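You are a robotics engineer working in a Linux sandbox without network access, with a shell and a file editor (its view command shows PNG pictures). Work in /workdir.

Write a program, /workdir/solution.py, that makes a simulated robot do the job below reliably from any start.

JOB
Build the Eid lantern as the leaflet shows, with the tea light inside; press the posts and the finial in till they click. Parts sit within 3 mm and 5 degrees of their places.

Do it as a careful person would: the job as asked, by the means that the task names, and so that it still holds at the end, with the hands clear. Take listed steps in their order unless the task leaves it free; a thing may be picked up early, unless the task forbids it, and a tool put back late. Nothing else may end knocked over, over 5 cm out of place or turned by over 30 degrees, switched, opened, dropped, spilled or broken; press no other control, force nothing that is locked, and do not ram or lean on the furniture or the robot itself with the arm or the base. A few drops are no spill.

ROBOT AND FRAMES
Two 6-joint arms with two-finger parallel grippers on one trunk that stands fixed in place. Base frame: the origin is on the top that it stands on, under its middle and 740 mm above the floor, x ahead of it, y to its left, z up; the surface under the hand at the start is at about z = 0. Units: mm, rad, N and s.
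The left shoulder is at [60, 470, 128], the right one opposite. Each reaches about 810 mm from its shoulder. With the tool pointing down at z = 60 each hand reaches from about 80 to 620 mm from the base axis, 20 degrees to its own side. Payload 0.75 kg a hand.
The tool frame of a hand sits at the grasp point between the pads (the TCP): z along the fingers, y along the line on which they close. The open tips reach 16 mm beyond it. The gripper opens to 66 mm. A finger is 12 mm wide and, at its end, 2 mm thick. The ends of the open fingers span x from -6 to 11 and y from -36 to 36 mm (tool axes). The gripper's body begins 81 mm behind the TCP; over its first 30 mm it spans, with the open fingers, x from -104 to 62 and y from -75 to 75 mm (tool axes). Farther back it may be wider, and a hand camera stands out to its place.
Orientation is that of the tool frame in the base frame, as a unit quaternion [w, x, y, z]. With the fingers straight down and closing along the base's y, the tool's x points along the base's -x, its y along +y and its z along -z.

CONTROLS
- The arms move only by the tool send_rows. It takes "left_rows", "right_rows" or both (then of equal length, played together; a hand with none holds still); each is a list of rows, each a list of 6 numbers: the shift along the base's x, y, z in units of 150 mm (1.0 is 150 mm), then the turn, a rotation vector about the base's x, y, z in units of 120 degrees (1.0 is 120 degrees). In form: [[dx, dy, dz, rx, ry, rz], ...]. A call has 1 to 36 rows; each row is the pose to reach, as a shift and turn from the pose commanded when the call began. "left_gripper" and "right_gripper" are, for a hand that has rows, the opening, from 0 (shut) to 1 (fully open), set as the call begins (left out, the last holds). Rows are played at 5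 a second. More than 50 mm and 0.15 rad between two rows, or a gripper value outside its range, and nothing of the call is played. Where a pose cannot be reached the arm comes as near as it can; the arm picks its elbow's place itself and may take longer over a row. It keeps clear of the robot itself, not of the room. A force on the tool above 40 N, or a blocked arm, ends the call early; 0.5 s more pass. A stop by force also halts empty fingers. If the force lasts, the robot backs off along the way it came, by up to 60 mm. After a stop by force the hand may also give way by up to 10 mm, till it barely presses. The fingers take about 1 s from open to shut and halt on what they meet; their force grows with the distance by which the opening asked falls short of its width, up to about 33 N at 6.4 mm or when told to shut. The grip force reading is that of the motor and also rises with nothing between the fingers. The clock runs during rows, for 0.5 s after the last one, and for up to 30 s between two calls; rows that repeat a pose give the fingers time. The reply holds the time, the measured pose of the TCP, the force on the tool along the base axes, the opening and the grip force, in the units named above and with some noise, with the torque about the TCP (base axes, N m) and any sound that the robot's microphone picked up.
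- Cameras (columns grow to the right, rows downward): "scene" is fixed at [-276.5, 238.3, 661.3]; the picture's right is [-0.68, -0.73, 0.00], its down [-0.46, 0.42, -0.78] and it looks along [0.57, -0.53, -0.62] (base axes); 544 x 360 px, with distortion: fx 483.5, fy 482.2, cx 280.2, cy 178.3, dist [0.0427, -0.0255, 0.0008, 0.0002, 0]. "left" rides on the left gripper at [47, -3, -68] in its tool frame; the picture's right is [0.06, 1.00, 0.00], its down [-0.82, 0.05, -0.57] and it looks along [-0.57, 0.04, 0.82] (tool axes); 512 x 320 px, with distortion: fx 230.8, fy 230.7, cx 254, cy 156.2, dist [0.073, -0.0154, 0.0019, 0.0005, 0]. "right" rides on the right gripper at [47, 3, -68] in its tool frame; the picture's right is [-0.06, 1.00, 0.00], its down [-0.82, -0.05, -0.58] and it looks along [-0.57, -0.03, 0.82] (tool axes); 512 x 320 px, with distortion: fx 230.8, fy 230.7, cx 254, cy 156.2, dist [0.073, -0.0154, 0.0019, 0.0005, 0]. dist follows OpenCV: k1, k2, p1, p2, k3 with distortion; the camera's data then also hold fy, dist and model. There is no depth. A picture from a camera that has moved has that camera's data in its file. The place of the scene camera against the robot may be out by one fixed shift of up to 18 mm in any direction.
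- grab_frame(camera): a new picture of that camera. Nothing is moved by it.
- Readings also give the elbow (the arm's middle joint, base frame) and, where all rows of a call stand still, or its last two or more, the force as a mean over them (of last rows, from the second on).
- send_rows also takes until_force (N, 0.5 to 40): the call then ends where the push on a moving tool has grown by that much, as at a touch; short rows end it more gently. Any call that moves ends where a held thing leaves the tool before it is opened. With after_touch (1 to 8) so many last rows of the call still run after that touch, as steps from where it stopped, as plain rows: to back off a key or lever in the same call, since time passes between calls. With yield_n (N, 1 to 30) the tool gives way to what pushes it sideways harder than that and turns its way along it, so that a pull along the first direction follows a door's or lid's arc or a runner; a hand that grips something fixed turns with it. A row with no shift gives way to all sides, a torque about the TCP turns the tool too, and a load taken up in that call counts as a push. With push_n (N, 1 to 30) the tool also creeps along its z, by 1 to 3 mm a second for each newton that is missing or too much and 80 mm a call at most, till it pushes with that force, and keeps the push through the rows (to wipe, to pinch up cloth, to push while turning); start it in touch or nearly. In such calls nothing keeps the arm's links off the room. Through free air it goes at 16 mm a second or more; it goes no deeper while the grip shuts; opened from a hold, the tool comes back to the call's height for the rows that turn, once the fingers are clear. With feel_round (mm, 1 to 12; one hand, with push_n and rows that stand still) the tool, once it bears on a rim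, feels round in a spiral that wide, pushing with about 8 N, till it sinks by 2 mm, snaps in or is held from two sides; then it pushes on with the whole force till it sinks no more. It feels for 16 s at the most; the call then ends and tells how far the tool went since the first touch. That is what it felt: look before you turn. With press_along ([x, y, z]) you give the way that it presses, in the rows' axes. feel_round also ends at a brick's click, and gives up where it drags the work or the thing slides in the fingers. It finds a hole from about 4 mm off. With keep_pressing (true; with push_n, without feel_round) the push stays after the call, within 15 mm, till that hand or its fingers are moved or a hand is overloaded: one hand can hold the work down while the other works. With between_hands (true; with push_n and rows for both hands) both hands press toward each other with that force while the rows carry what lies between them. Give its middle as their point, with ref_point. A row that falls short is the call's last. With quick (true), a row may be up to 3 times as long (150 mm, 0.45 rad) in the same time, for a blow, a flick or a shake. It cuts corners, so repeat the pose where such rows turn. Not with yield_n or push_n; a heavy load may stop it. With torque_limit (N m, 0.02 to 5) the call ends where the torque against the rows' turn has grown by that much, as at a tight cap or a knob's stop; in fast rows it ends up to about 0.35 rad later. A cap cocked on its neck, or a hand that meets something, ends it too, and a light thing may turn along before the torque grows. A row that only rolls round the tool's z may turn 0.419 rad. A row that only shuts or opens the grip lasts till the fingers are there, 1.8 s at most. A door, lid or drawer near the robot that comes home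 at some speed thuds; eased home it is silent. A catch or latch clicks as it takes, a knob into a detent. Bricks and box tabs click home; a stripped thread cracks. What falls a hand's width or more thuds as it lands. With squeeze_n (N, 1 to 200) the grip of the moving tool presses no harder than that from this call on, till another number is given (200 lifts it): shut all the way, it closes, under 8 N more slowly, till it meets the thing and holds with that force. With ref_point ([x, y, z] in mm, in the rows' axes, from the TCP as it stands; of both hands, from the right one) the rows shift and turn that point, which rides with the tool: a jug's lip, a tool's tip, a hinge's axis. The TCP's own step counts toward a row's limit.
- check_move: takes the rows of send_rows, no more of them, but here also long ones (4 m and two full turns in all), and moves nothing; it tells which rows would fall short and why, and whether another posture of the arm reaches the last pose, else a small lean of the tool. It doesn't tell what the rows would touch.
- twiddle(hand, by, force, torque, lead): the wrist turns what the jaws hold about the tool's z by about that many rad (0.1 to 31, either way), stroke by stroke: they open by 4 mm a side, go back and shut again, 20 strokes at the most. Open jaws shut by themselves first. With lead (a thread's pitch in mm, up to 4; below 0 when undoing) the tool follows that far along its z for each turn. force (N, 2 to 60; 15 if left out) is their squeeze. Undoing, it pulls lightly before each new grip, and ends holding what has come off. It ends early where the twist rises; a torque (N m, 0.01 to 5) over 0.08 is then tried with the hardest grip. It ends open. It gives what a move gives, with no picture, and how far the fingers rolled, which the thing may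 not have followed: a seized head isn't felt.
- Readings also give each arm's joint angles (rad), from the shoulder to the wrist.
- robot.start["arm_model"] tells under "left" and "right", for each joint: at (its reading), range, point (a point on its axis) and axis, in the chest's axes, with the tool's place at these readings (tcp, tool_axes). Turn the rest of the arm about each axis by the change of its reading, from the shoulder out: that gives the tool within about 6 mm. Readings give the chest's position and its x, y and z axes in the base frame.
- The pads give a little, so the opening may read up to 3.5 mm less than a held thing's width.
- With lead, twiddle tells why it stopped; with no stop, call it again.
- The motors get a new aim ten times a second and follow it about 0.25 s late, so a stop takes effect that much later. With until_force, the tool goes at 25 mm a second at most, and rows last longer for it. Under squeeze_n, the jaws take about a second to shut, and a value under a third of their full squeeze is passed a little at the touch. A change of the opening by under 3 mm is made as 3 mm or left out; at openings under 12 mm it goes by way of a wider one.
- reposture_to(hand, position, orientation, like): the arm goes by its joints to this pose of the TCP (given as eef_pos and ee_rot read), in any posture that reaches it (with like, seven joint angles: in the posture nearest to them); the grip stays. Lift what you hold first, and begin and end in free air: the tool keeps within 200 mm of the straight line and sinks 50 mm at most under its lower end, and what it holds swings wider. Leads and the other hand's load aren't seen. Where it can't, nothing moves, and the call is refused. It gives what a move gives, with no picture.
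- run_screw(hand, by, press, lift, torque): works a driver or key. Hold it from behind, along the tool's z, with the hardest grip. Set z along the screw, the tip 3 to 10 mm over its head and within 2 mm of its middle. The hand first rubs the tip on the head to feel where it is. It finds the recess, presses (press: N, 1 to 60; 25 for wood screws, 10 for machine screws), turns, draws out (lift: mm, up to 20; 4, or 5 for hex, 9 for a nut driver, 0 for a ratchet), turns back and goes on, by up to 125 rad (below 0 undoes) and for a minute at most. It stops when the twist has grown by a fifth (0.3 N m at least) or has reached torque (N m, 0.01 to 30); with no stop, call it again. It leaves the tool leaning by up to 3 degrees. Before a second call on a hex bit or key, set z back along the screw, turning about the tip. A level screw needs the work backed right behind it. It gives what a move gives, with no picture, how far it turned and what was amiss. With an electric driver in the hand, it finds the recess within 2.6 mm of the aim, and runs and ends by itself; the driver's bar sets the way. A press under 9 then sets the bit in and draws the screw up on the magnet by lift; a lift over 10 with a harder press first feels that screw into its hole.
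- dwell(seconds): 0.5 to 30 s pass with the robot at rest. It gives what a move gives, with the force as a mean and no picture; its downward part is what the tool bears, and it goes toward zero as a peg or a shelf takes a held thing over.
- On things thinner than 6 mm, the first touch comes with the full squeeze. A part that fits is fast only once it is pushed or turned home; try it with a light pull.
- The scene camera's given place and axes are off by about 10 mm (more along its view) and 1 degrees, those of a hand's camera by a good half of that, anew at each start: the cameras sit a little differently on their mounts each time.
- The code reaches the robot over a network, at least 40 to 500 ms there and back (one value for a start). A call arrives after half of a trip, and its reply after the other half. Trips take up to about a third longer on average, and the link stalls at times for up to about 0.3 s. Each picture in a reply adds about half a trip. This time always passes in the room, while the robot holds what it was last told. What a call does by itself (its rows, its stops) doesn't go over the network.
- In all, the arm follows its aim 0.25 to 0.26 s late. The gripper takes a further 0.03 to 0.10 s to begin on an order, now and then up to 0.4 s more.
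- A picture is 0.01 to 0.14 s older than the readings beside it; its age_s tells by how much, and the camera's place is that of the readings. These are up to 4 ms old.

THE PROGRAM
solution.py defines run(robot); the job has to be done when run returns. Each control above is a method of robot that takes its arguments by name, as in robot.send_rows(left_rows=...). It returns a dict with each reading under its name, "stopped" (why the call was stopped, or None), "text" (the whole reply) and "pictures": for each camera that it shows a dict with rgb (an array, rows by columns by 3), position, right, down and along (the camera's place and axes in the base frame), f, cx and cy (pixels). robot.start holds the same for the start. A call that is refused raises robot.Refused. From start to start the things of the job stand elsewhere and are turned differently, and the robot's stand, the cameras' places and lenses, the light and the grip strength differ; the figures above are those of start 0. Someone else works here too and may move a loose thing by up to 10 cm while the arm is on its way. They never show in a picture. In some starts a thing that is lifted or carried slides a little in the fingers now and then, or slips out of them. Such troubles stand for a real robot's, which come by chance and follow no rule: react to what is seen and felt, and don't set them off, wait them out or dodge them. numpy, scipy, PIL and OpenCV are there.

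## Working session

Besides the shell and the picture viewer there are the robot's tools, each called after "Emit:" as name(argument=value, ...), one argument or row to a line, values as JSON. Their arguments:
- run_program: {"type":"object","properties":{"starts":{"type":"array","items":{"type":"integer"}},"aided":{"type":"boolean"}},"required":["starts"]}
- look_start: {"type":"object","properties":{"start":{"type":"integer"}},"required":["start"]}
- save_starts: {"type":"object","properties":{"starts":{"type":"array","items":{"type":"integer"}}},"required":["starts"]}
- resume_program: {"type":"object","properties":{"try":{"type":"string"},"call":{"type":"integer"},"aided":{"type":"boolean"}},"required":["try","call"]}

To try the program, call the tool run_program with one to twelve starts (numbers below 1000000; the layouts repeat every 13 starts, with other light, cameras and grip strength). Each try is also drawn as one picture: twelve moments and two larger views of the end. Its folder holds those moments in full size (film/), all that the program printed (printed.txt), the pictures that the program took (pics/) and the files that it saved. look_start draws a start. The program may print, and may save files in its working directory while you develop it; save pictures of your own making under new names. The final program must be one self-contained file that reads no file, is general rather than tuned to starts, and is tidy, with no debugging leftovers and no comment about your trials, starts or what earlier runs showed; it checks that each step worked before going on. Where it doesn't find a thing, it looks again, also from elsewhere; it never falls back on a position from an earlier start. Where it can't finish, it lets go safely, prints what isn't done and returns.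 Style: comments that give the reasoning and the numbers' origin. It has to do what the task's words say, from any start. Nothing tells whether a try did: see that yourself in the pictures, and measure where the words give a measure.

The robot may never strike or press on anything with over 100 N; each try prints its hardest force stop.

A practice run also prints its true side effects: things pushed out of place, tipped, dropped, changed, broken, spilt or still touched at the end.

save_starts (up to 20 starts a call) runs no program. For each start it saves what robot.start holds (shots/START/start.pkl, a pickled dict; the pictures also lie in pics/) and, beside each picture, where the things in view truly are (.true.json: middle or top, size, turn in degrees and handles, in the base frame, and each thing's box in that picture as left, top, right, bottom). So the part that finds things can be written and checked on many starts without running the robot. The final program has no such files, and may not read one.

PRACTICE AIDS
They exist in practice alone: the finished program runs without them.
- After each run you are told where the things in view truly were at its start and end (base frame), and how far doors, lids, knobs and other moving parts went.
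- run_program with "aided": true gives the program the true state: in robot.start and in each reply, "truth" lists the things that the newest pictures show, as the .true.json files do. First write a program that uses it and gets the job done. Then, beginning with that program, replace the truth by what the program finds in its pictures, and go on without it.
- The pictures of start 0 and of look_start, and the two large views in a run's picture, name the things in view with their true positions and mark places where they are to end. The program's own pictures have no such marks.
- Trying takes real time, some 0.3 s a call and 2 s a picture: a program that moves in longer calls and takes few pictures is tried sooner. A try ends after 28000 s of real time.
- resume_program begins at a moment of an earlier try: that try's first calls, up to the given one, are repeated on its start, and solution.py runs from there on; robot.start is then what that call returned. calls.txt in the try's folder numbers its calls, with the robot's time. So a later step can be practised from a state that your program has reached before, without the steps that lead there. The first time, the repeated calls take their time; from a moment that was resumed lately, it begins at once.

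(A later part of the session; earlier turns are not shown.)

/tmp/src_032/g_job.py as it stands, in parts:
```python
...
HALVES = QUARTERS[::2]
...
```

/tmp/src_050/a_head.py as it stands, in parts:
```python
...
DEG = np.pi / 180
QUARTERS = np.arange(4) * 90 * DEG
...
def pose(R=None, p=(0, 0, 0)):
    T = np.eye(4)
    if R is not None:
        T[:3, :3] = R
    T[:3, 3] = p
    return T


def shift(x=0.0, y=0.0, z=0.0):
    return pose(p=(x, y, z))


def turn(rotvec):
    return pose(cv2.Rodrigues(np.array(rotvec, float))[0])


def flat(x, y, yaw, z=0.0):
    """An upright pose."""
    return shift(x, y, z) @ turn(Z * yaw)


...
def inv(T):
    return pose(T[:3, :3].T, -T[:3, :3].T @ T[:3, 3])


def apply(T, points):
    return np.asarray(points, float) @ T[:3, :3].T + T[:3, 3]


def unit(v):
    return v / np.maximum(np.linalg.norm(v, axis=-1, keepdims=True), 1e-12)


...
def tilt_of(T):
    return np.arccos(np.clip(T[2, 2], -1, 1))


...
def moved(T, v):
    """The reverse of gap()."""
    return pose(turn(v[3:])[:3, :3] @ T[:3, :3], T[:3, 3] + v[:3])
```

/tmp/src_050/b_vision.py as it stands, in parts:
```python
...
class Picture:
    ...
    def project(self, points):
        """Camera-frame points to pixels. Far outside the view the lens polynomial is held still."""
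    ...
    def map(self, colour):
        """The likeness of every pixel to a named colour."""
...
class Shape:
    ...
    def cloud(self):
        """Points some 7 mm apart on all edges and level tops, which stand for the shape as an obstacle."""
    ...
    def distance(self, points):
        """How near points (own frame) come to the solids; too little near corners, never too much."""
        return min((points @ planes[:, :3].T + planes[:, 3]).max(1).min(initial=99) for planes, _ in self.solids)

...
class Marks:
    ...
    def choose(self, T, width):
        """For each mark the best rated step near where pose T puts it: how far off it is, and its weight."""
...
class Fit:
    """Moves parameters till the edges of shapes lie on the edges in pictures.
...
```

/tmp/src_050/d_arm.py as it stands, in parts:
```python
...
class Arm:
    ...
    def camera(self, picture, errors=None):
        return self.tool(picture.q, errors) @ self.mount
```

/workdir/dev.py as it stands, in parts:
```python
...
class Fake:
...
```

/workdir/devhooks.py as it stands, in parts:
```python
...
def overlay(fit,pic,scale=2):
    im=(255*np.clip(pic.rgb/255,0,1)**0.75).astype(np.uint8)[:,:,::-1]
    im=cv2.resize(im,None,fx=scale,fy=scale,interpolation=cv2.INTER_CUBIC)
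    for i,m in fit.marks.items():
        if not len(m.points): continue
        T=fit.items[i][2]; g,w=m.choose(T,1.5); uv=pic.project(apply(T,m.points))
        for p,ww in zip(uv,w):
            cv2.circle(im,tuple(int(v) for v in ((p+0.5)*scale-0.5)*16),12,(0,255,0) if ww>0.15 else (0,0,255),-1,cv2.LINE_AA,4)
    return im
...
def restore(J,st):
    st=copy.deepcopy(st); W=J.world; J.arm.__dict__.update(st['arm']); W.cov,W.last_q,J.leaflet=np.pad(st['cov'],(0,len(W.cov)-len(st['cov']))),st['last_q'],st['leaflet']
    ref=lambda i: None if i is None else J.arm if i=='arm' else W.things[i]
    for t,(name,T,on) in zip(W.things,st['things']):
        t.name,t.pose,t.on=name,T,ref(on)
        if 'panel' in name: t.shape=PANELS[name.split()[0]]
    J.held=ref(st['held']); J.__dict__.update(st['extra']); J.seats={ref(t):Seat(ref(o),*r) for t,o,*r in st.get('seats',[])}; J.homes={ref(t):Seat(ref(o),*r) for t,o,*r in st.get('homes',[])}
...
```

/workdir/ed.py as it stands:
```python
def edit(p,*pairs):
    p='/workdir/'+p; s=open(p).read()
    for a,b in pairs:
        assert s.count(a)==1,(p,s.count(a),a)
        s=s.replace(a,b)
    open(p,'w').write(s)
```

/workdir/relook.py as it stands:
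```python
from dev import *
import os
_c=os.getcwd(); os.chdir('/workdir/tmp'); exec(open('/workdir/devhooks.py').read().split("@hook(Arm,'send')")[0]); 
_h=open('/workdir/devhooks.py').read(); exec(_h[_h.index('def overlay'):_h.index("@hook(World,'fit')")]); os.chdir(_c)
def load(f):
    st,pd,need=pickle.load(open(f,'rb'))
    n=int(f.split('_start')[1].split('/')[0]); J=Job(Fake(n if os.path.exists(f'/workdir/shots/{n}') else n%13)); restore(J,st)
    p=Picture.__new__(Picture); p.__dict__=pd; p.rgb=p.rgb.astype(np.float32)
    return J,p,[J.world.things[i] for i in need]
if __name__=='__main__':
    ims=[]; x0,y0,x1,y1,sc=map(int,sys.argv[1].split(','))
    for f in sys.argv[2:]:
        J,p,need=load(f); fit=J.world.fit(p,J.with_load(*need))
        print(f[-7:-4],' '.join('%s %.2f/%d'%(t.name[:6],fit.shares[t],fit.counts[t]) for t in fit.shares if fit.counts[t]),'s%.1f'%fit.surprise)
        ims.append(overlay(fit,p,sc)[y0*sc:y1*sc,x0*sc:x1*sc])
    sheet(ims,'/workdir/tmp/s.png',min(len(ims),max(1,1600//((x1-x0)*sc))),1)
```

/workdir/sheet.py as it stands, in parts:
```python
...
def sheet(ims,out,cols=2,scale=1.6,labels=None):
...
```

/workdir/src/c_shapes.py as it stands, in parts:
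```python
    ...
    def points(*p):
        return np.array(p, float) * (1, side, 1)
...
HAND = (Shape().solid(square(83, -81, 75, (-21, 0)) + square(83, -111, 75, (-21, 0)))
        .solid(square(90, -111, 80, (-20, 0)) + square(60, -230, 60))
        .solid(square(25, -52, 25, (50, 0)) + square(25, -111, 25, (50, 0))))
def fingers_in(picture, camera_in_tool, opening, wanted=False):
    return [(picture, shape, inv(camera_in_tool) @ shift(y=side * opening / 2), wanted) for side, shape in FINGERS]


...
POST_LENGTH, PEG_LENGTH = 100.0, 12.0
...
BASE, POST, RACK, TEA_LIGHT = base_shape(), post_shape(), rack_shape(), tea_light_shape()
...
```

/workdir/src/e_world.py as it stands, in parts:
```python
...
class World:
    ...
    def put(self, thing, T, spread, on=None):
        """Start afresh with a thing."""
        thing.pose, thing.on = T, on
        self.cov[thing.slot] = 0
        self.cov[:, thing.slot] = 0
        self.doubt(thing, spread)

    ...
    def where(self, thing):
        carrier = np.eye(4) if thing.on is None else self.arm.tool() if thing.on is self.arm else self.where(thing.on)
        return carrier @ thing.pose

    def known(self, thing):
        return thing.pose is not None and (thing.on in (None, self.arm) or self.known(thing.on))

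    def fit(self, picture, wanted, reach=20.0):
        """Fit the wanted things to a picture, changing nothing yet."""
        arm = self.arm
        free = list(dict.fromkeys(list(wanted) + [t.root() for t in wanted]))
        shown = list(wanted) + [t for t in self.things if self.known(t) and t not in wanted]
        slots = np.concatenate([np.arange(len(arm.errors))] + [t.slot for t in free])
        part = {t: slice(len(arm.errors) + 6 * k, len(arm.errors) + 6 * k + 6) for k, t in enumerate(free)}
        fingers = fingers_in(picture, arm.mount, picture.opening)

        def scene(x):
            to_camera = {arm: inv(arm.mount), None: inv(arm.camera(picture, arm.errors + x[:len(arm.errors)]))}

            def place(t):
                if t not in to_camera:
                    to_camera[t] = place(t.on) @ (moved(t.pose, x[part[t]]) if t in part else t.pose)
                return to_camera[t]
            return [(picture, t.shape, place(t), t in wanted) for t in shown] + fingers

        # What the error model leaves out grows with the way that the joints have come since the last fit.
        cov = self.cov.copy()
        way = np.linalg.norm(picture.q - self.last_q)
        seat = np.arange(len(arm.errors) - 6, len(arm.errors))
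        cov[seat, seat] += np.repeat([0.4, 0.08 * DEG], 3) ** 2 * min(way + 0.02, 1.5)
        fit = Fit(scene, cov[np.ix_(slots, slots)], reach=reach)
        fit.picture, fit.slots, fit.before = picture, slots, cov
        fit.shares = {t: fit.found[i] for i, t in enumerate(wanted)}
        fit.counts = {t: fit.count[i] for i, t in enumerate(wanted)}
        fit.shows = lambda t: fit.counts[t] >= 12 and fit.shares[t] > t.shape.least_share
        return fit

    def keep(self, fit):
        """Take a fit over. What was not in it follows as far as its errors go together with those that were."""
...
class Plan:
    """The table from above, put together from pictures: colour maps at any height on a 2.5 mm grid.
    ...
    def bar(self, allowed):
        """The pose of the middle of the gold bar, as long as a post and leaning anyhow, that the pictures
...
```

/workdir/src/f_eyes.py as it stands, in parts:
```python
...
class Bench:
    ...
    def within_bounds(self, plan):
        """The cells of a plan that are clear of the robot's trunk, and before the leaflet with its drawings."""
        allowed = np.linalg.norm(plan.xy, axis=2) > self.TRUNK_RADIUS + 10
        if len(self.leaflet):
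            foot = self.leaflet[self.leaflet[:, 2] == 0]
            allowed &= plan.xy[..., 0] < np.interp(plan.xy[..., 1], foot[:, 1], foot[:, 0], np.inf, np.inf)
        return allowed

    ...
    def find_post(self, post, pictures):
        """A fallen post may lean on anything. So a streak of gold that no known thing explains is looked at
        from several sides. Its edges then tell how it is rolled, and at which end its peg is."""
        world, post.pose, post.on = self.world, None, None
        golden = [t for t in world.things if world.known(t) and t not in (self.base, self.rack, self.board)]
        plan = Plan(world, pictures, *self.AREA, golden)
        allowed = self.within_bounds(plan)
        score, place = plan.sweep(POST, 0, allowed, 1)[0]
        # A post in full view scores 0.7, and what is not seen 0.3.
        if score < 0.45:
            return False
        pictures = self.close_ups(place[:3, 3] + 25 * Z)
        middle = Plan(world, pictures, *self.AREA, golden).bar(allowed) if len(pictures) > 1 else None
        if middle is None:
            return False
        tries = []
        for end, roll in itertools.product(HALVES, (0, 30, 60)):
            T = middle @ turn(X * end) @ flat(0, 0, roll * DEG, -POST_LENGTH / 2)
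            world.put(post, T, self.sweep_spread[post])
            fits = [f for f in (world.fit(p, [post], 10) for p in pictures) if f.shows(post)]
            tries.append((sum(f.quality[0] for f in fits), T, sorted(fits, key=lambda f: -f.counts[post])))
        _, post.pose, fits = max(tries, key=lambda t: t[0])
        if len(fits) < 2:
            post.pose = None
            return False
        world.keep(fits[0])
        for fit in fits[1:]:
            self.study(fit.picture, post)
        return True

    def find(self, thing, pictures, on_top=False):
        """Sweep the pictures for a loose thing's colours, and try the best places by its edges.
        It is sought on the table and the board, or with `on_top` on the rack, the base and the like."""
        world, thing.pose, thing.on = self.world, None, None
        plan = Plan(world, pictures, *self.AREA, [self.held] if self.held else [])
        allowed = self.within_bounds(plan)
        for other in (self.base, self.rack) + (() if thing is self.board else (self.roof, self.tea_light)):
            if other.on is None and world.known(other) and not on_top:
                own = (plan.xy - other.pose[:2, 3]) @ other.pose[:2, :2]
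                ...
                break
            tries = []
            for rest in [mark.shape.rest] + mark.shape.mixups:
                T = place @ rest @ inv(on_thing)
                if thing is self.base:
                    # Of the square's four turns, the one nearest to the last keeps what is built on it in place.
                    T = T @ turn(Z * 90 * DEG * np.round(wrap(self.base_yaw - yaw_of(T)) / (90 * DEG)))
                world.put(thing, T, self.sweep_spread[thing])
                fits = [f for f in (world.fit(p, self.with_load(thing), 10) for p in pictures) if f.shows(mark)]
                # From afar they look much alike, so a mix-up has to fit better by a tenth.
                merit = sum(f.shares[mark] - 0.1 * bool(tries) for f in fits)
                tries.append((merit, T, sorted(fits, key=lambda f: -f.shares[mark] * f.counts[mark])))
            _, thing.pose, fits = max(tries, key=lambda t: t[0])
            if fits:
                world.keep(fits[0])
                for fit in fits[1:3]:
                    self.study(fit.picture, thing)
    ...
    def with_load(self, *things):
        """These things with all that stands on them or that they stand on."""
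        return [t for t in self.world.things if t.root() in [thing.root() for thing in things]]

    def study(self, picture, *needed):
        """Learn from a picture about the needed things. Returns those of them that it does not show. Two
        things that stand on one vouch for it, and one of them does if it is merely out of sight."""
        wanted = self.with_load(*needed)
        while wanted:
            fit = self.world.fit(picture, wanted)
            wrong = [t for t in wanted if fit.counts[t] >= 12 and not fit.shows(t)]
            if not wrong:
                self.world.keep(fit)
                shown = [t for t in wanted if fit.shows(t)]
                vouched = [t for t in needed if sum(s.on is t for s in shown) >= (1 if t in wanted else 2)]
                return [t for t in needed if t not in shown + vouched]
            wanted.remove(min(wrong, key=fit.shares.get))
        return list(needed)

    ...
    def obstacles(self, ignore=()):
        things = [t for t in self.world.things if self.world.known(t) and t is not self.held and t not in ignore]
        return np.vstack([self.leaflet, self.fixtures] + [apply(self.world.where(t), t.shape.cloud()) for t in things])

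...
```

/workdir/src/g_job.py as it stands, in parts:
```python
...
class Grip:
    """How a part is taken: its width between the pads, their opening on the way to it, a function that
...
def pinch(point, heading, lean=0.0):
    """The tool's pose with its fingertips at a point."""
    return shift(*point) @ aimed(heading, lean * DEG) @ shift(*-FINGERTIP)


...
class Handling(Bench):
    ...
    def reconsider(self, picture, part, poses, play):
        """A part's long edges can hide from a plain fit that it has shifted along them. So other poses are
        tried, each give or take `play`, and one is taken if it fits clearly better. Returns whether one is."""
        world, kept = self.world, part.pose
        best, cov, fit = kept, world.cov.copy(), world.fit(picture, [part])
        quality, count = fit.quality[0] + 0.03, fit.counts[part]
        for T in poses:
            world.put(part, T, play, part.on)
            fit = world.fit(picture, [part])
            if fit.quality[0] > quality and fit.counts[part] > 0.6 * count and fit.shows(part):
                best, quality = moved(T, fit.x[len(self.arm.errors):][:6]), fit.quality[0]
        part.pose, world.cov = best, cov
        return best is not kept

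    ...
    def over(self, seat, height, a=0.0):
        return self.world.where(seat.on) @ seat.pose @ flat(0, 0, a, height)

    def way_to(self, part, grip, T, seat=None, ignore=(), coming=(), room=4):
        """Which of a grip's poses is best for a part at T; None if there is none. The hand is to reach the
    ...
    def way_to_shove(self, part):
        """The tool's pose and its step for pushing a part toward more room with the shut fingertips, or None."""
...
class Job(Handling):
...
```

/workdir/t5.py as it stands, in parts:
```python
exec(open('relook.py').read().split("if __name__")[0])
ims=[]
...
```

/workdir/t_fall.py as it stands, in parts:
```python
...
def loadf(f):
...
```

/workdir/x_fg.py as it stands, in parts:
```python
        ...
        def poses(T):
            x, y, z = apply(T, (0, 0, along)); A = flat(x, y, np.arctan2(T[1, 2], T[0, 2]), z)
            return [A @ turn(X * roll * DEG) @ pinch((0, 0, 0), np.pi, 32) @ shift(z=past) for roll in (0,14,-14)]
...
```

View /tmp/a.png

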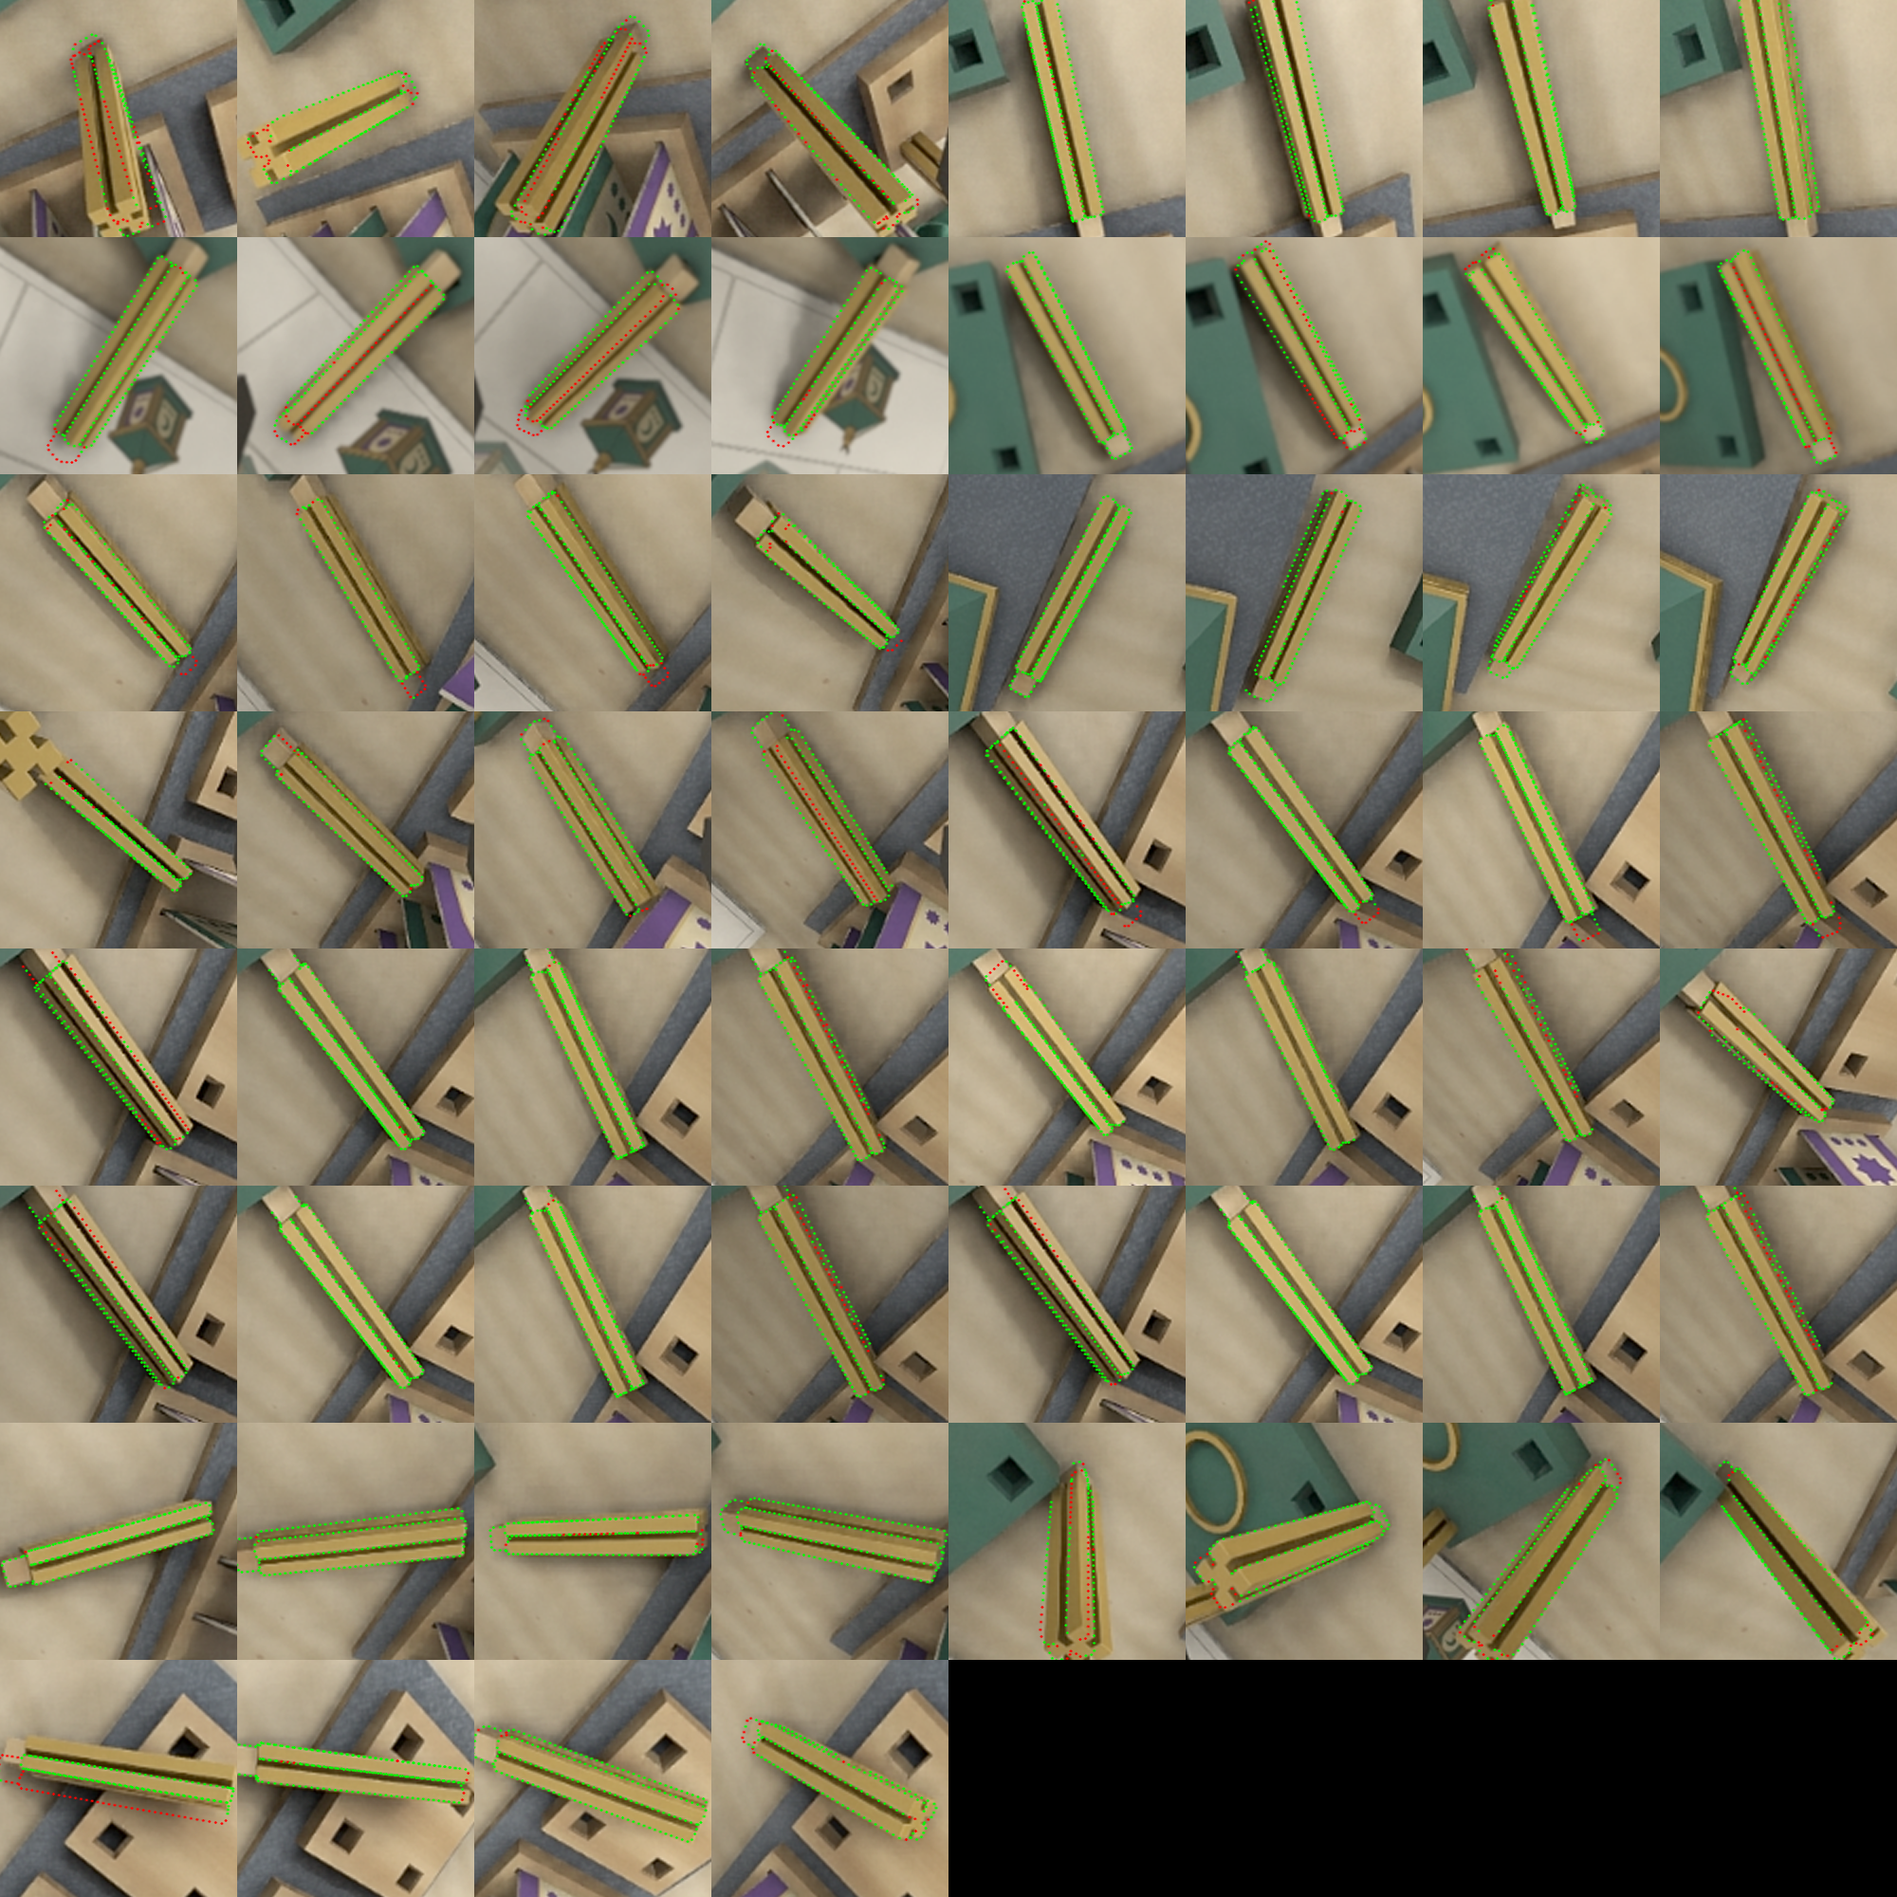

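```bash
cd /workdir; cat > /tmp/e.py <<'E'
from ed import edit
edit('src/e_world.py',
('''    def fit(self, picture, wanted, reach=20.0):
        """Fit the wanted things to a picture, changing nothing yet."""
''','''    def fit(self, pictures, wanted, reach=20.0):
        """Fit the wanted things to some pictures, changing nothing yet."""
'''),
('''        fingers = fingers_in(picture, arm.mount, picture.opening)

        def scene(x):
''','''        fingers = {picture: fingers_in(picture, arm.mount, picture.opening) for picture in pictures}

        def items(picture, x):
'''),
('''for t in shown] + fingers
''','''for t in shown] + fingers[picture]
'''),
('''np.linalg.norm(picture.q - self.last_q)''','''np.linalg.norm(pictures[-1].q - self.last_q)'''),
('''        fit = Fit(scene, cov[np.ix_(slots, slots)], reach=reach)
        fit.picture, fit.slots, fit.before = picture, slots, cov
        fit.shares = {t: fit.found[i] for i, t in enumerate(wanted)}
        fit.counts = {t: fit.count[i] for i, t in enumerate(wanted)}
''','''        fit = Fit(lambda x: [item for p in pictures for item in items(p, x)], cov[np.ix_(slots, slots)], reach=reach)
        fit.picture, fit.slots, fit.before = pictures[-1], slots, cov
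        counts, found, quality = (np.reshape(list(figure.values()), (len(pictures), -1))
                                  for figure in (fit.count, fit.found, fit.quality))
        weights = counts / np.maximum(counts.sum(0), 1)
        fit.counts, fit.shares, fit.merits = (dict(zip(wanted, figure.sum(0)))
                                              for figure in (counts, found * weights, quality * weights))
        fit.poses = {t: moved(t.pose, fit.x[part[t]]) for t in wanted}
'''))
edit('src/f_eyes.py',
('''(world.fit(p, self.with_load(thing), 10) for p in pictures)''','''(world.fit([p], self.with_load(thing), 10) for p in pictures)'''),
('''self.world.fit(picture, wanted)''','''self.world.fit([picture], wanted)'''),
('''        tries = []
        for end, roll in itertools.product(HALVES, (0, 30, 60)):
            T = middle @ turn(X * end) @ flat(0, 0, roll * DEG, -POST_LENGTH / 2)
            world.put(post, T, self.sweep_spread[post])
            fits = [f for f in (world.fit(p, [post], 10) for p in pictures) if f.shows(post)]
            tries.append((sum(f.quality[0] for f in fits), T, sorted(fits, key=lambda f: -f.counts[post])))
        _, post.pose, fits = max(tries, key=lambda t: t[0])
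        if len(fits) < 2:
            post.pose = None
            return False
        world.keep(fits[0])
        for fit in fits[1:]:
            self.study(fit.picture, post)
        return True
''','''        return self.fit_post(post, pictures, middle)

    def fit_post(self, post, pictures, middle):
        world = self.world

        def attempt(T, play):
            world.put(post, T, play)
            return world.fit(pictures, [post], 8), T
        rolls = [middle @ flat(0, 0, roll * DEG, -POST_LENGTH / 2) for roll in range(0, 90, 18)]
        T = max((attempt(T, self.sweep_spread[post])[0] for T in rolls), key=lambda f: f.merits[post]).poses[post]
        ends = [attempt(U, self.sweep_spread[post] / 2) for U in (T, T @ shift(z=POST_LENGTH) @ turn(X * np.pi))]
        fit, post.pose = max(ends, key=lambda end: end[0].merits[post])
        if not fit.shows(post):
            post.pose = None
            return False
        world.keep(fit)
        return True
'''))
edit('src/g_job.py',
('''world.cov.copy(), world.fit(picture, [part])
        quality, count = fit.quality[0] + 0.03, fit.counts[part]''','''world.cov.copy(), world.fit([picture], [part])
        merit, count = fit.merits[part] + 0.03, fit.counts[part]'''),
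('''            fit = world.fit(picture, [part])
            if fit.quality[0] > quality and fit.counts[part] > 0.6 * count and fit.shows(part):
                best, quality = moved(T, fit.x[len(self.arm.errors):][:6]), fit.quality[0]
''','''            fit = world.fit([picture], [part])
            if fit.merits[part] > merit and fit.counts[part] > 0.6 * count and fit.shows(part):
                best, merit = fit.poses[part], fit.merits[part]
'''))
edit('devhooks.py',('''        if not len(m.points): continue
        T=fit.items[i][2]; g,w''','''        if not len(m.points) or m.picture is not pic: continue
        T=fit.items[i][2]; g,w'''))
edit('relook.py',('J.world.fit(p,J','J.world.fit([p],J'))
E
PYTHONPATH=. python3 /tmp/e.py
cat > t_dir.py <<'E'
from t_fall import *
import time
ims=[]
for f in sorted(sum([glob.glob(f'runs/{r}_start*/fall_*.pkl') for r in sys.argv[1:]],[])):
    J,P,post,true=loadf(f); W=J.world; post.pose=post.on=None
    plan=Plan(W,P,*J.AREA,[t for t in W.things if W.known(t) and t not in (J.base,J.rack,J.board)])
    M=plan.bar(J.within_bounds(plan))
    if M is None: print(f,'none'); continue
    fits=[]; old=W.fit
    def fit(*a): fits.append(old(*a)); return fits[-1]
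    W.fit=fit; t=time.time(); ok=J.fit_post(post,P,M)
    best=max(fits[-2:],key=lambda f:f.merits[post]); T=best.poses[post]
    print(f[9:],len(P),ok,*['%.3f'%f_.merits[post] for f_ in fits],'%.2f'%best.shares[post],apply(T,(0,0,44)),'%.0f'%(tilt_of(T)/DEG),true and (true['centre'],true['tilt']),'%.0fs'%(time.time()-t))
    row=[]
    for p in P:
        c=p.project(apply(inv(J.arm.camera(p)),M[:3,3])).astype(int); im=np.pad(overlay(best,p,2),((200,200),(200,200),(0,0)))
        x,y=np.clip(c*2+200,150,(1270,880)); row.append(cv2.resize(im[y-150:y+150,x-150:x+150],(240,240),interpolation=cv2.INTER_AREA))
    ims+=row+[row[0]*0]*(4-len(row))
sheet(ims[:64],'/tmp/a.png',8,1)
E
python3 t_dir.py 052
```

```text
start77/fall_040.pkl 4 True 0.178 0.099 0.115 0.191 0.180 0.265 0.268 0.75 [310.32 -96.28  51.98] 1 ([308.0, -92.0, 56.0], 0) 1s
start77/fall_156.pkl 4 True 0.466 0.454 0.195 0.457 0.484 0.467 0.465 0.95 [ 219.06 -100.9    10.  ] 93 ([215.0, -97.0, 11.0], 93) 1s
start78/fall_046.pkl 4 True 0.214 0.181 0.246 0.270 0.341 0.329 0.275 0.92 [ 447.2  -110.67   46.53] 62 ([454.0, -120.0, 48.0], 61) 1s
start78/fall_178.pkl 4 True 0.285 0.256 0.242 0.210 0.209 0.285 0.303 0.87 [ 268.4  -108.5     7.77] 89 ([273.0, -116.0, 8.0], 90) 1s
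start80/fall_047.pkl 4 True 0.200 0.261 0.268 0.293 0.301 0.433 0.398 0.97 [ 402.13 -102.93    6.94] 90 ([394.0, -100.0, 8.0], 90) 1s
start80/fall_147.pkl 4 True 0.406 0.403 0.183 0.241 0.407 0.406 0.440 0.97 [ 368.22 -357.28    6.78] 90 ([363.0, -355.0, 8.0], 90) 1s
start80/fall_254.pkl 4 True 0.447 0.448 0.209 0.172 0.388 0.447 0.456 0.96 [362.97 -95.62  17.26] 78 ([355.0, -93.0, 18.0], 78) 1s
start80/fall_285.pkl 4 True 0.237 0.261 0.284 0.404 0.375 0.411 0.387 0.95 [321.22 -99.95  15.3 ] 82 ([314.0, -101.0, 16.0], 82) 1s
start80/fall_306.pkl 4 True 0.213 0.205 0.243 0.396 0.180 0.412 0.391 0.96 [321.38 -99.68  15.17] 82 ([314.0, -101.0, 16.0], 82) 1s
start80/fall_319.pkl 4 True 0.188 0.288 0.255 0.232 0.125 0.383 0.417 0.94 [ 321.12 -101.23   16.21] 83 ([314.0, -101.0, 16.0], 82) 1s
start80/fall_340.pkl 4 True 0.195 0.235 0.395 0.250 0.223 0.397 0.420 0.96 [ 321.3  -101.1    15.55] 82 ([314.0, -101.0, 16.0], 82) 1s
start80/fall_361.pkl 4 True 0.234 0.223 0.271 0.426 0.213 0.424 0.401 0.95 [ 321.72 -100.58   15.22] 82 ([314.0, -101.0, 16.0], 82) 1s
start81/fall_088.pkl 4 True 0.364 0.225 0.223 0.323 0.366 0.377 0.350 0.95 [368.49 -86.35  12.81] 86 ([350.0, -82.0, 12.0], 85) 1s
start81/fall_202.pkl 4 True 0.185 0.207 0.257 0.291 0.170 0.279 0.302 0.77 [ 390.21 -137.4    53.99] 0 ([375.0, -130.0, 56.0], 0) 1s
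start81/fall_253.pkl 4 True 0.239 0.154 0.378 0.393 0.393 0.393 0.376 0.94 [232.66 -85.33  26.74] 68 ([215.0, -83.0, 28.0], 67) 1s
```

```bash
cd /workdir; cat > /tmp/e.py <<'E'
from ed import edit
s=open('/workdir/src/f_eyes.py').read()
a=s.index('    def fit_post('); b=s.index('    def find(self')
s=s[:a]+'''    def fit_post(self, post, pictures, middle):
        """Fit a post whose middle is roughly known: first in every roll, then with its peg at either end."""
        world, play = self.world, self.sweep_spread[post]

        def fit_from(T, share):
            world.put(post, T, play * share)
            return world.fit(pictures, [post], 8)

        def peg(fit):
            return sum((marks.choose(fit.items[i][2], 1)[1] - 0.15)[marks.points[:, 2] < -0.5].sum()
                       for i, marks in fit.marks.items())
        fits = [fit_from(middle @ flat(0, 0, roll * DEG, -POST_LENGTH / 2), 1) for roll in range(0, 90, 18)]
        fits += [fit_from(fit.poses[post], 1) for fit in fits]
        T = max(fits, key=lambda fit: fit.merits[post]).poses[post]
        ends = [T, T @ shift(z=POST_LENGTH) @ turn(X * np.pi)]
        fit = fit_from(max(ends, key=lambda U: peg(fit_from(U, 0.4))), 0.4)
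        if fit.shows(post):
            world.keep(fit)
        else:
            post.pose = None
        return fit.shows(post)

'''+s[b:]
open('/workdir/src/f_eyes.py','w').write(s)
edit('t_dir.py',('best=max(fits[-2:],key=lambda f:f.merits[post])','best=fits[-1]'),
("*['%.3f'%f_.merits[post] for f_ in fits],","*['%.2f'%f_.merits[post] for f_ in fits[5:]],'peg',*['%.1f'%sum((m.choose(g.items[i][2],1)[1]-0.15)[m.points[:,2]<-0.5].sum() for i,m in g.marks.items()) for g in fits[-3:-1]],"))
E
PYTHONPATH=. python3 /tmp/e.py; python3 t_dir.py 052
```

```text
start77/fall_040.pkl 4 True 0.35 0.15 0.18 0.26 0.34 0.44 0.49 0.49 peg -7.9 8.6 0.94 [310.08 -98.72  56.06] 0 ([308.0, -92.0, 56.0], 0) 2s
start77/fall_156.pkl 4 True 0.47 0.47 0.47 0.48 0.47 0.47 0.46 0.47 peg 11.7 -1.0 0.95 [ 218.93 -100.85   10.  ] 93 ([215.0, -97.0, 11.0], 93) 2s
start78/fall_046.pkl 4 True 0.26 0.26 0.33 0.33 0.33 0.33 0.28 0.33 peg 29.0 -5.4 0.92 [ 447.16 -110.63   46.51] 62 ([454.0, -120.0, 48.0], 61) 2s
start78/fall_178.pkl 4 True 0.28 0.27 0.24 0.24 0.26 0.28 0.30 0.30 peg -7.2 7.2 0.88 [ 268.43 -108.5     7.81] 89 ([273.0, -116.0, 8.0], 90) 2s
start80/fall_047.pkl 4 True 0.42 0.33 0.41 0.42 0.43 0.43 0.40 0.43 peg 16.9 -2.9 0.97 [ 401.57 -102.59    6.71] 90 ([394.0, -100.0, 8.0], 90) 2s
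start80/fall_147.pkl 4 True 0.41 0.41 0.24 0.41 0.41 0.41 0.44 0.44 peg -7.8 10.0 0.97 [ 368.16 -357.56    6.85] 90 ([363.0, -355.0, 8.0], 90) 2s
start80/fall_254.pkl 4 True 0.45 0.45 0.23 0.25 0.45 0.45 0.46 0.46 peg -2.5 13.3 0.97 [362.89 -95.66  17.27] 78 ([355.0, -93.0, 18.0], 78) 2s
start80/fall_285.pkl 4 True 0.24 0.24 0.29 0.41 0.41 0.41 0.39 0.41 peg 6.2 -3.5 0.96 [ 321.07 -100.03   15.32] 82 ([314.0, -101.0, 16.0], 82) 2s
start80/fall_306.pkl 4 True 0.19 0.20 0.25 0.41 0.20 0.41 0.39 0.41 peg 7.4 -3.3 0.96 [321.2  -99.78  15.15] 82 ([314.0, -101.0, 16.0], 82) 2s
start80/fall_319.pkl 4 True 0.39 0.39 0.38 0.34 0.14 0.39 0.42 0.42 peg -1.9 4.3 0.95 [ 321.32 -101.19   15.36] 82 ([314.0, -101.0, 16.0], 82) 2s
start80/fall_340.pkl 4 True 0.22 0.40 0.40 0.25 0.18 0.40 0.42 0.42 peg -3.2 4.9 0.96 [ 321.27 -101.1    15.55] 82 ([314.0, -101.0, 16.0], 82) 2s
start80/fall_361.pkl 4 True 0.23 0.23 0.34 0.42 0.20 0.42 0.40 0.42 peg 7.2 -2.9 0.95 [ 321.73 -100.56   15.22] 82 ([314.0, -101.0, 16.0], 82) 2s
start81/fall_088.pkl 4 True 0.38 0.34 0.37 0.37 0.38 0.38 0.35 0.38 peg 9.4 -5.9 0.95 [368.5  -86.63  12.93] 86 ([350.0, -82.0, 12.0], 85) 2s
start81/fall_202.pkl 4 True 0.20 0.29 0.42 0.28 0.23 0.42 0.46 0.46 peg -9.5 3.3 0.95 [ 389.32 -137.75   55.4 ] 0 ([375.0, -130.0, 56.0], 0) 2s
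start81/fall_253.pkl 4 True 0.39 0.39 0.39 0.39 0.39 0.39 0.38 0.39 peg 9.6 -5.7 0.94 [232.6  -85.36  26.73] 68 ([215.0, -83.0, 28.0], 67) 2s
```

View /tmp/a.png

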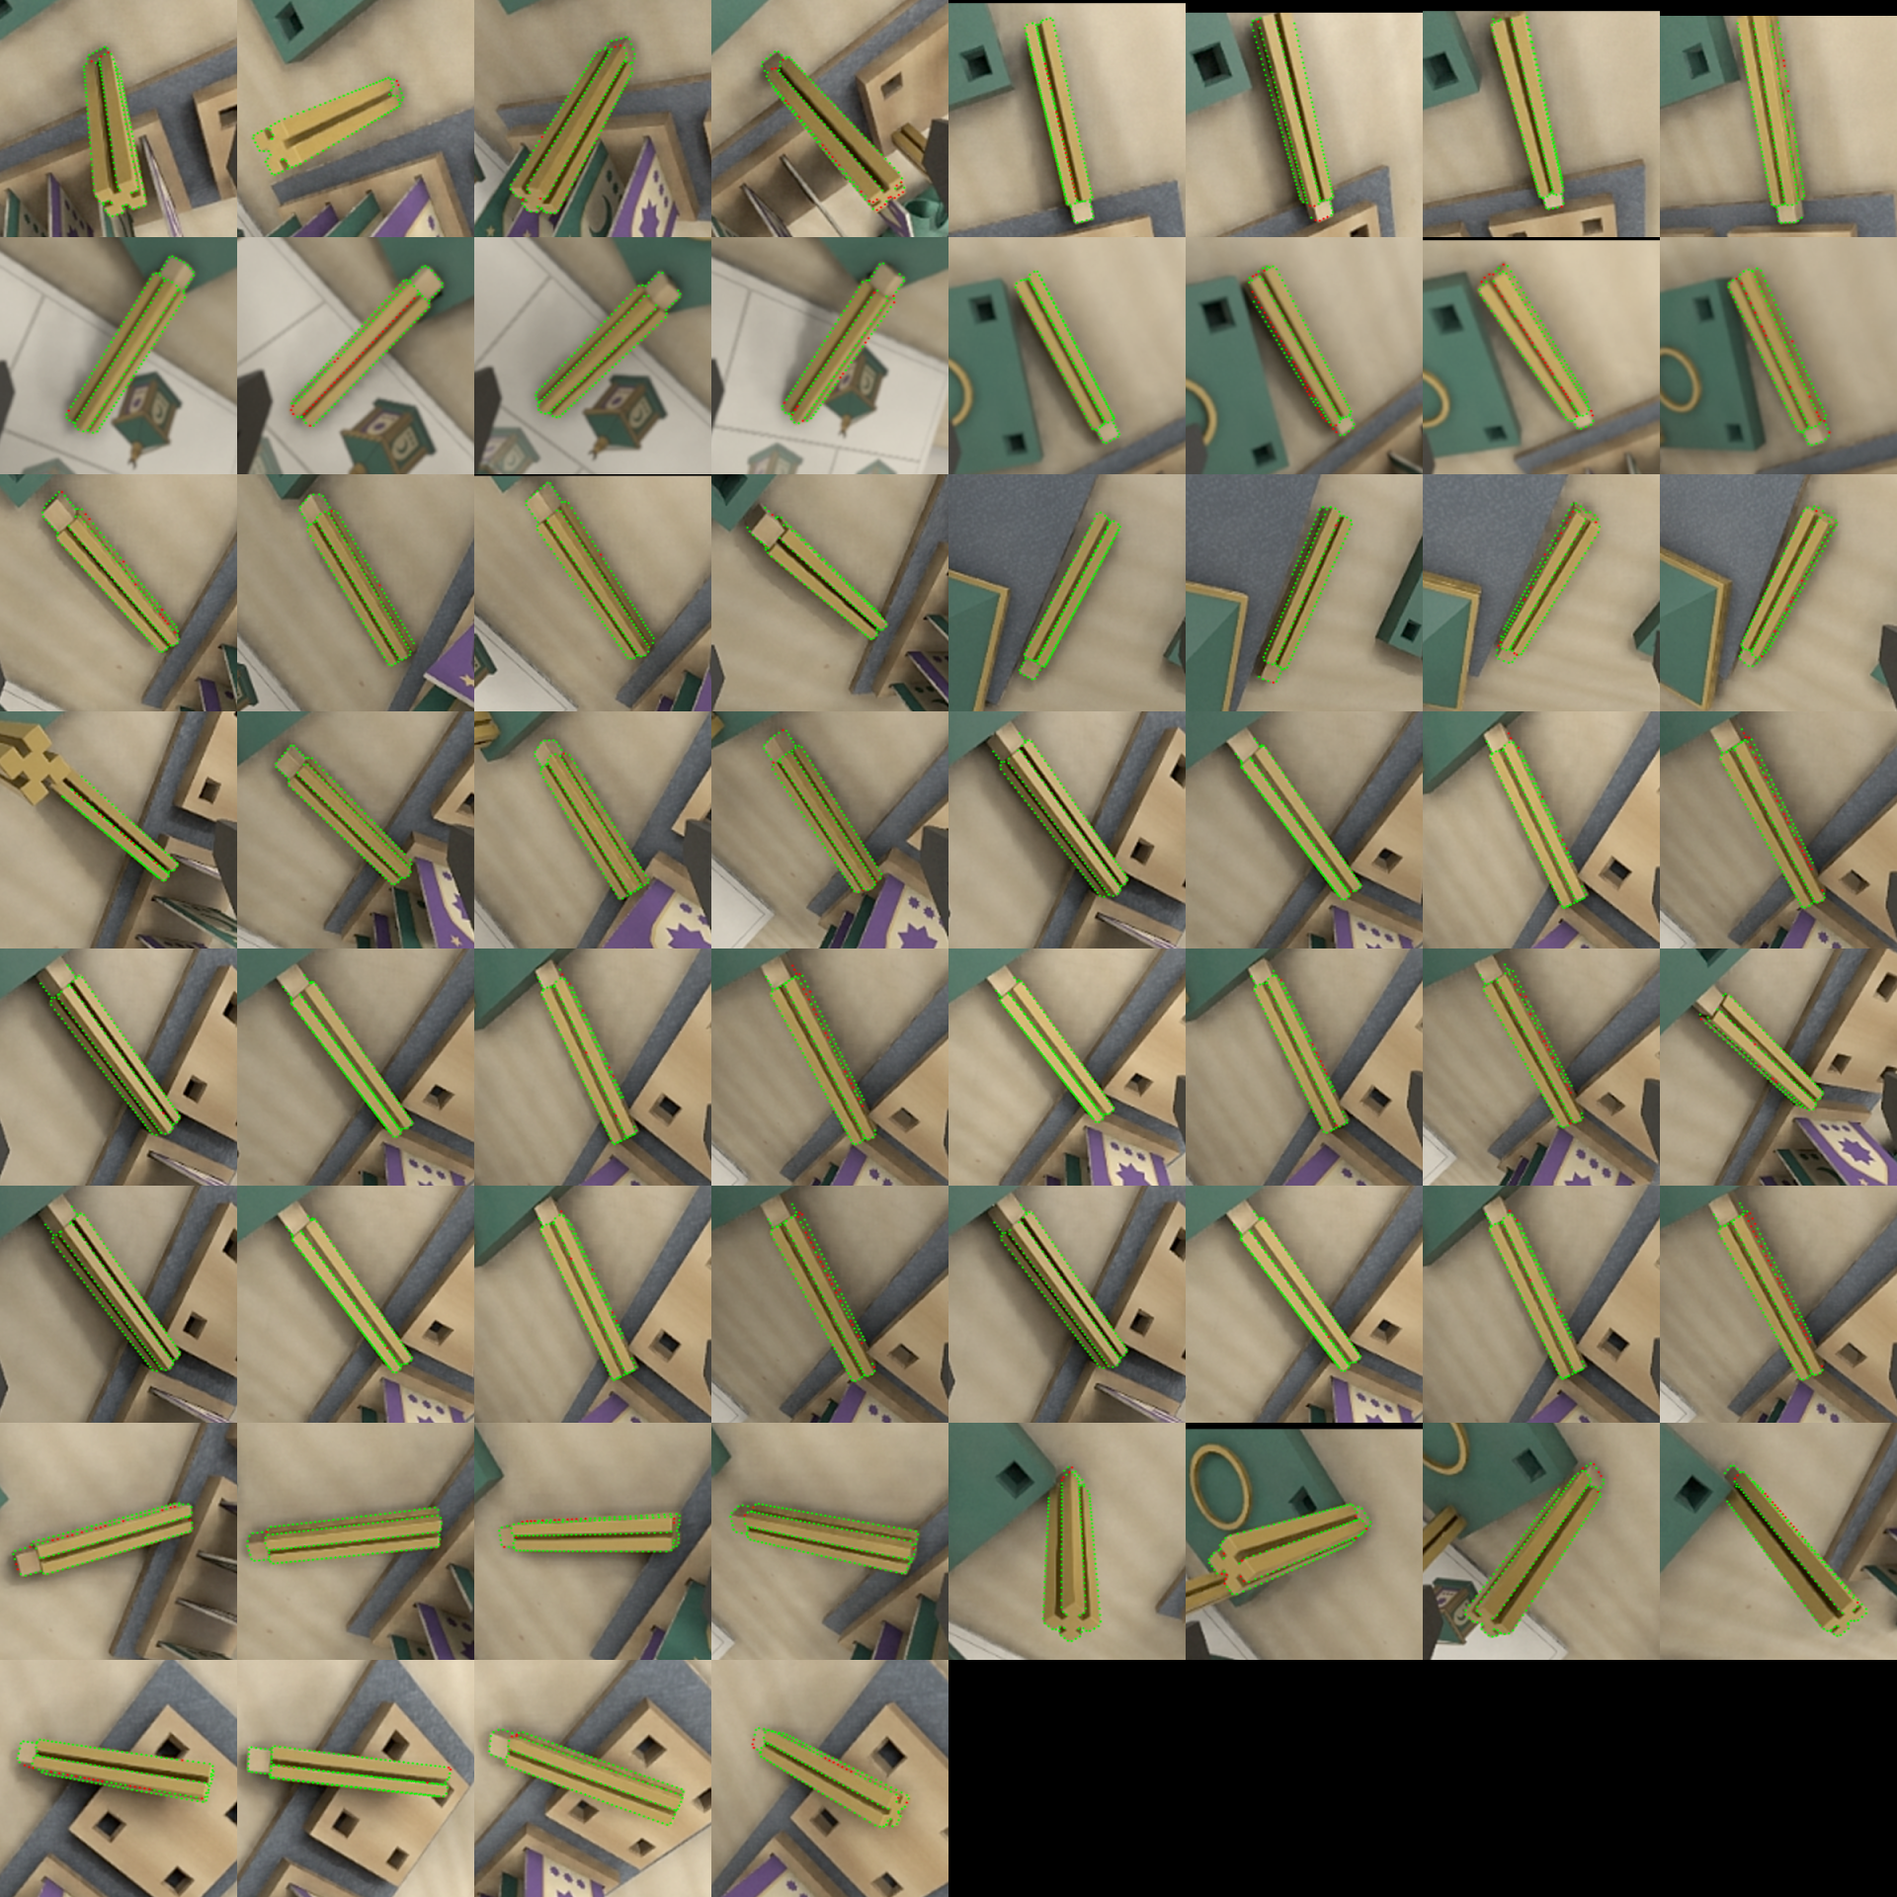

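```bash
cd /workdir; cat > t_cover.py <<'E'
from relook import *
import time
from multiprocessing import Pool
def cases():
    rng=np.random.default_rng(1); out=[]
    for d in sorted(glob.glob('runs/050_start*')):
        n=int(d.split('start')[1])
        for k,cp in enumerate(('01','02','03','04')):
            if not os.path.exists(f'{d}/cp_{cp}.pkl'): continue
            J=Job(Fake(n%13)); restore(J,pickle.load(open(f'{d}/cp_{cp}.pkl','rb'))); post=J.posts[k]
            a,b=J.world.where(post)[:2,3],J.over(J.seats[post],0)[:2,3]; obs=J.obstacles([post]); got=0
            while got<3:
                c=a+(b-a)*rng.uniform(0,1)+rng.normal(0,35,2); yaw=rng.uniform(0,2*np.pi); u=np.array([np.cos(yaw),np.sin(yaw)])
                s=(obs[:,:2]-c)@u; t=(obs[:,:2]-c)@[-u[1],u[0]]; m=(abs(s)<56)&(abs(t)<9)
                if m.any() and obs[m,2].max()>24: continue
                S=np.r_[s[m],-56,56]; H=np.r_[obs[m,2],0,0]
                sl=np.linspace(-.4,.4,41); h=np.array([(H-x*S).max() for x in sl]); i=h.argmin()
                ax=unit(np.r_[u,sl[i]]); x=unit(np.cross(Z,ax))
                out.append((d,n,cp,k,pose(np.array([x,np.cross(ax,x),ax]).T,np.r_[c,h[i]+8])@shift(z=-44))); got+=1
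    return out
def rolled(places,angles,rolls,depth=5):
    grips=[turn(Z*r*DEG)@pinch((0,0,z),way,a)@shift(z=depth) for z in places for way in QUARTERS for a in angles for r in rolls]
    grips=[G for G in grips if HAND.distance(apply(inv(G),POST.cloud()))>5]
    return lambda T:[T@G for G in grips if (T@G)[2,2]<-0.5]
SETS={'top':Grip(16,30,rolled((85,70),range(-60,61,10),(0,)),True),'any':Grip(16,26,rolled((50,70,30,88,12),range(-130,131,20),(0,)),True),
 'any2':Grip(16,26,rolled((50,70,30,92,8),range(-140,141,10),(0,),3),True),'roll':Grip(16,28,rolled((50,70,30,92,8),range(-130,131,20),(0,18,-18,33,-33),3),True)}
def one(c):
    d,n,cp,k,T=c; J=Job(Fake(n%13)); restore(J,pickle.load(open(f'{d}/cp_{cp}.pkl','rb'))); post=J.posts[k]; J.world.put(post,T,J.DROPPED); r=[]
    for name,g in SETS.items():
        r.append(J.way_to(post,g,T,room=1.5) is not None)
        if r[-1]: return r+[True]*(len(SETS)+1-len(r))
    return r+[J.way_to_shove(post) is not None]
if __name__=='__main__':
    C=cases(); t=time.time()
    with Pool(2) as p: R=np.array(p.map(one,C,1))
    print(len(C),R.mean(0),time.time()-t)
    for k in range(4): print(k,R[[c[3]==k for c in C]].mean(0))
    pickle.dump((C,R),open('/tmp/cover.pkl','wb'))
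E
OMP_NUM_THREADS=1 timeout 570 python3 t_cover.py
```

```text
132 [0.3  0.83 0.85 0.98 0.98] 20.745644092559814
0 [0.36 0.83 0.86 1.   1.  ]
1 [0.25 0.69 0.75 0.94 0.94]
2 [0.3  0.97 0.97 1.   1.  ]
3 [0.3  0.83 0.83 0.97 0.97]
```

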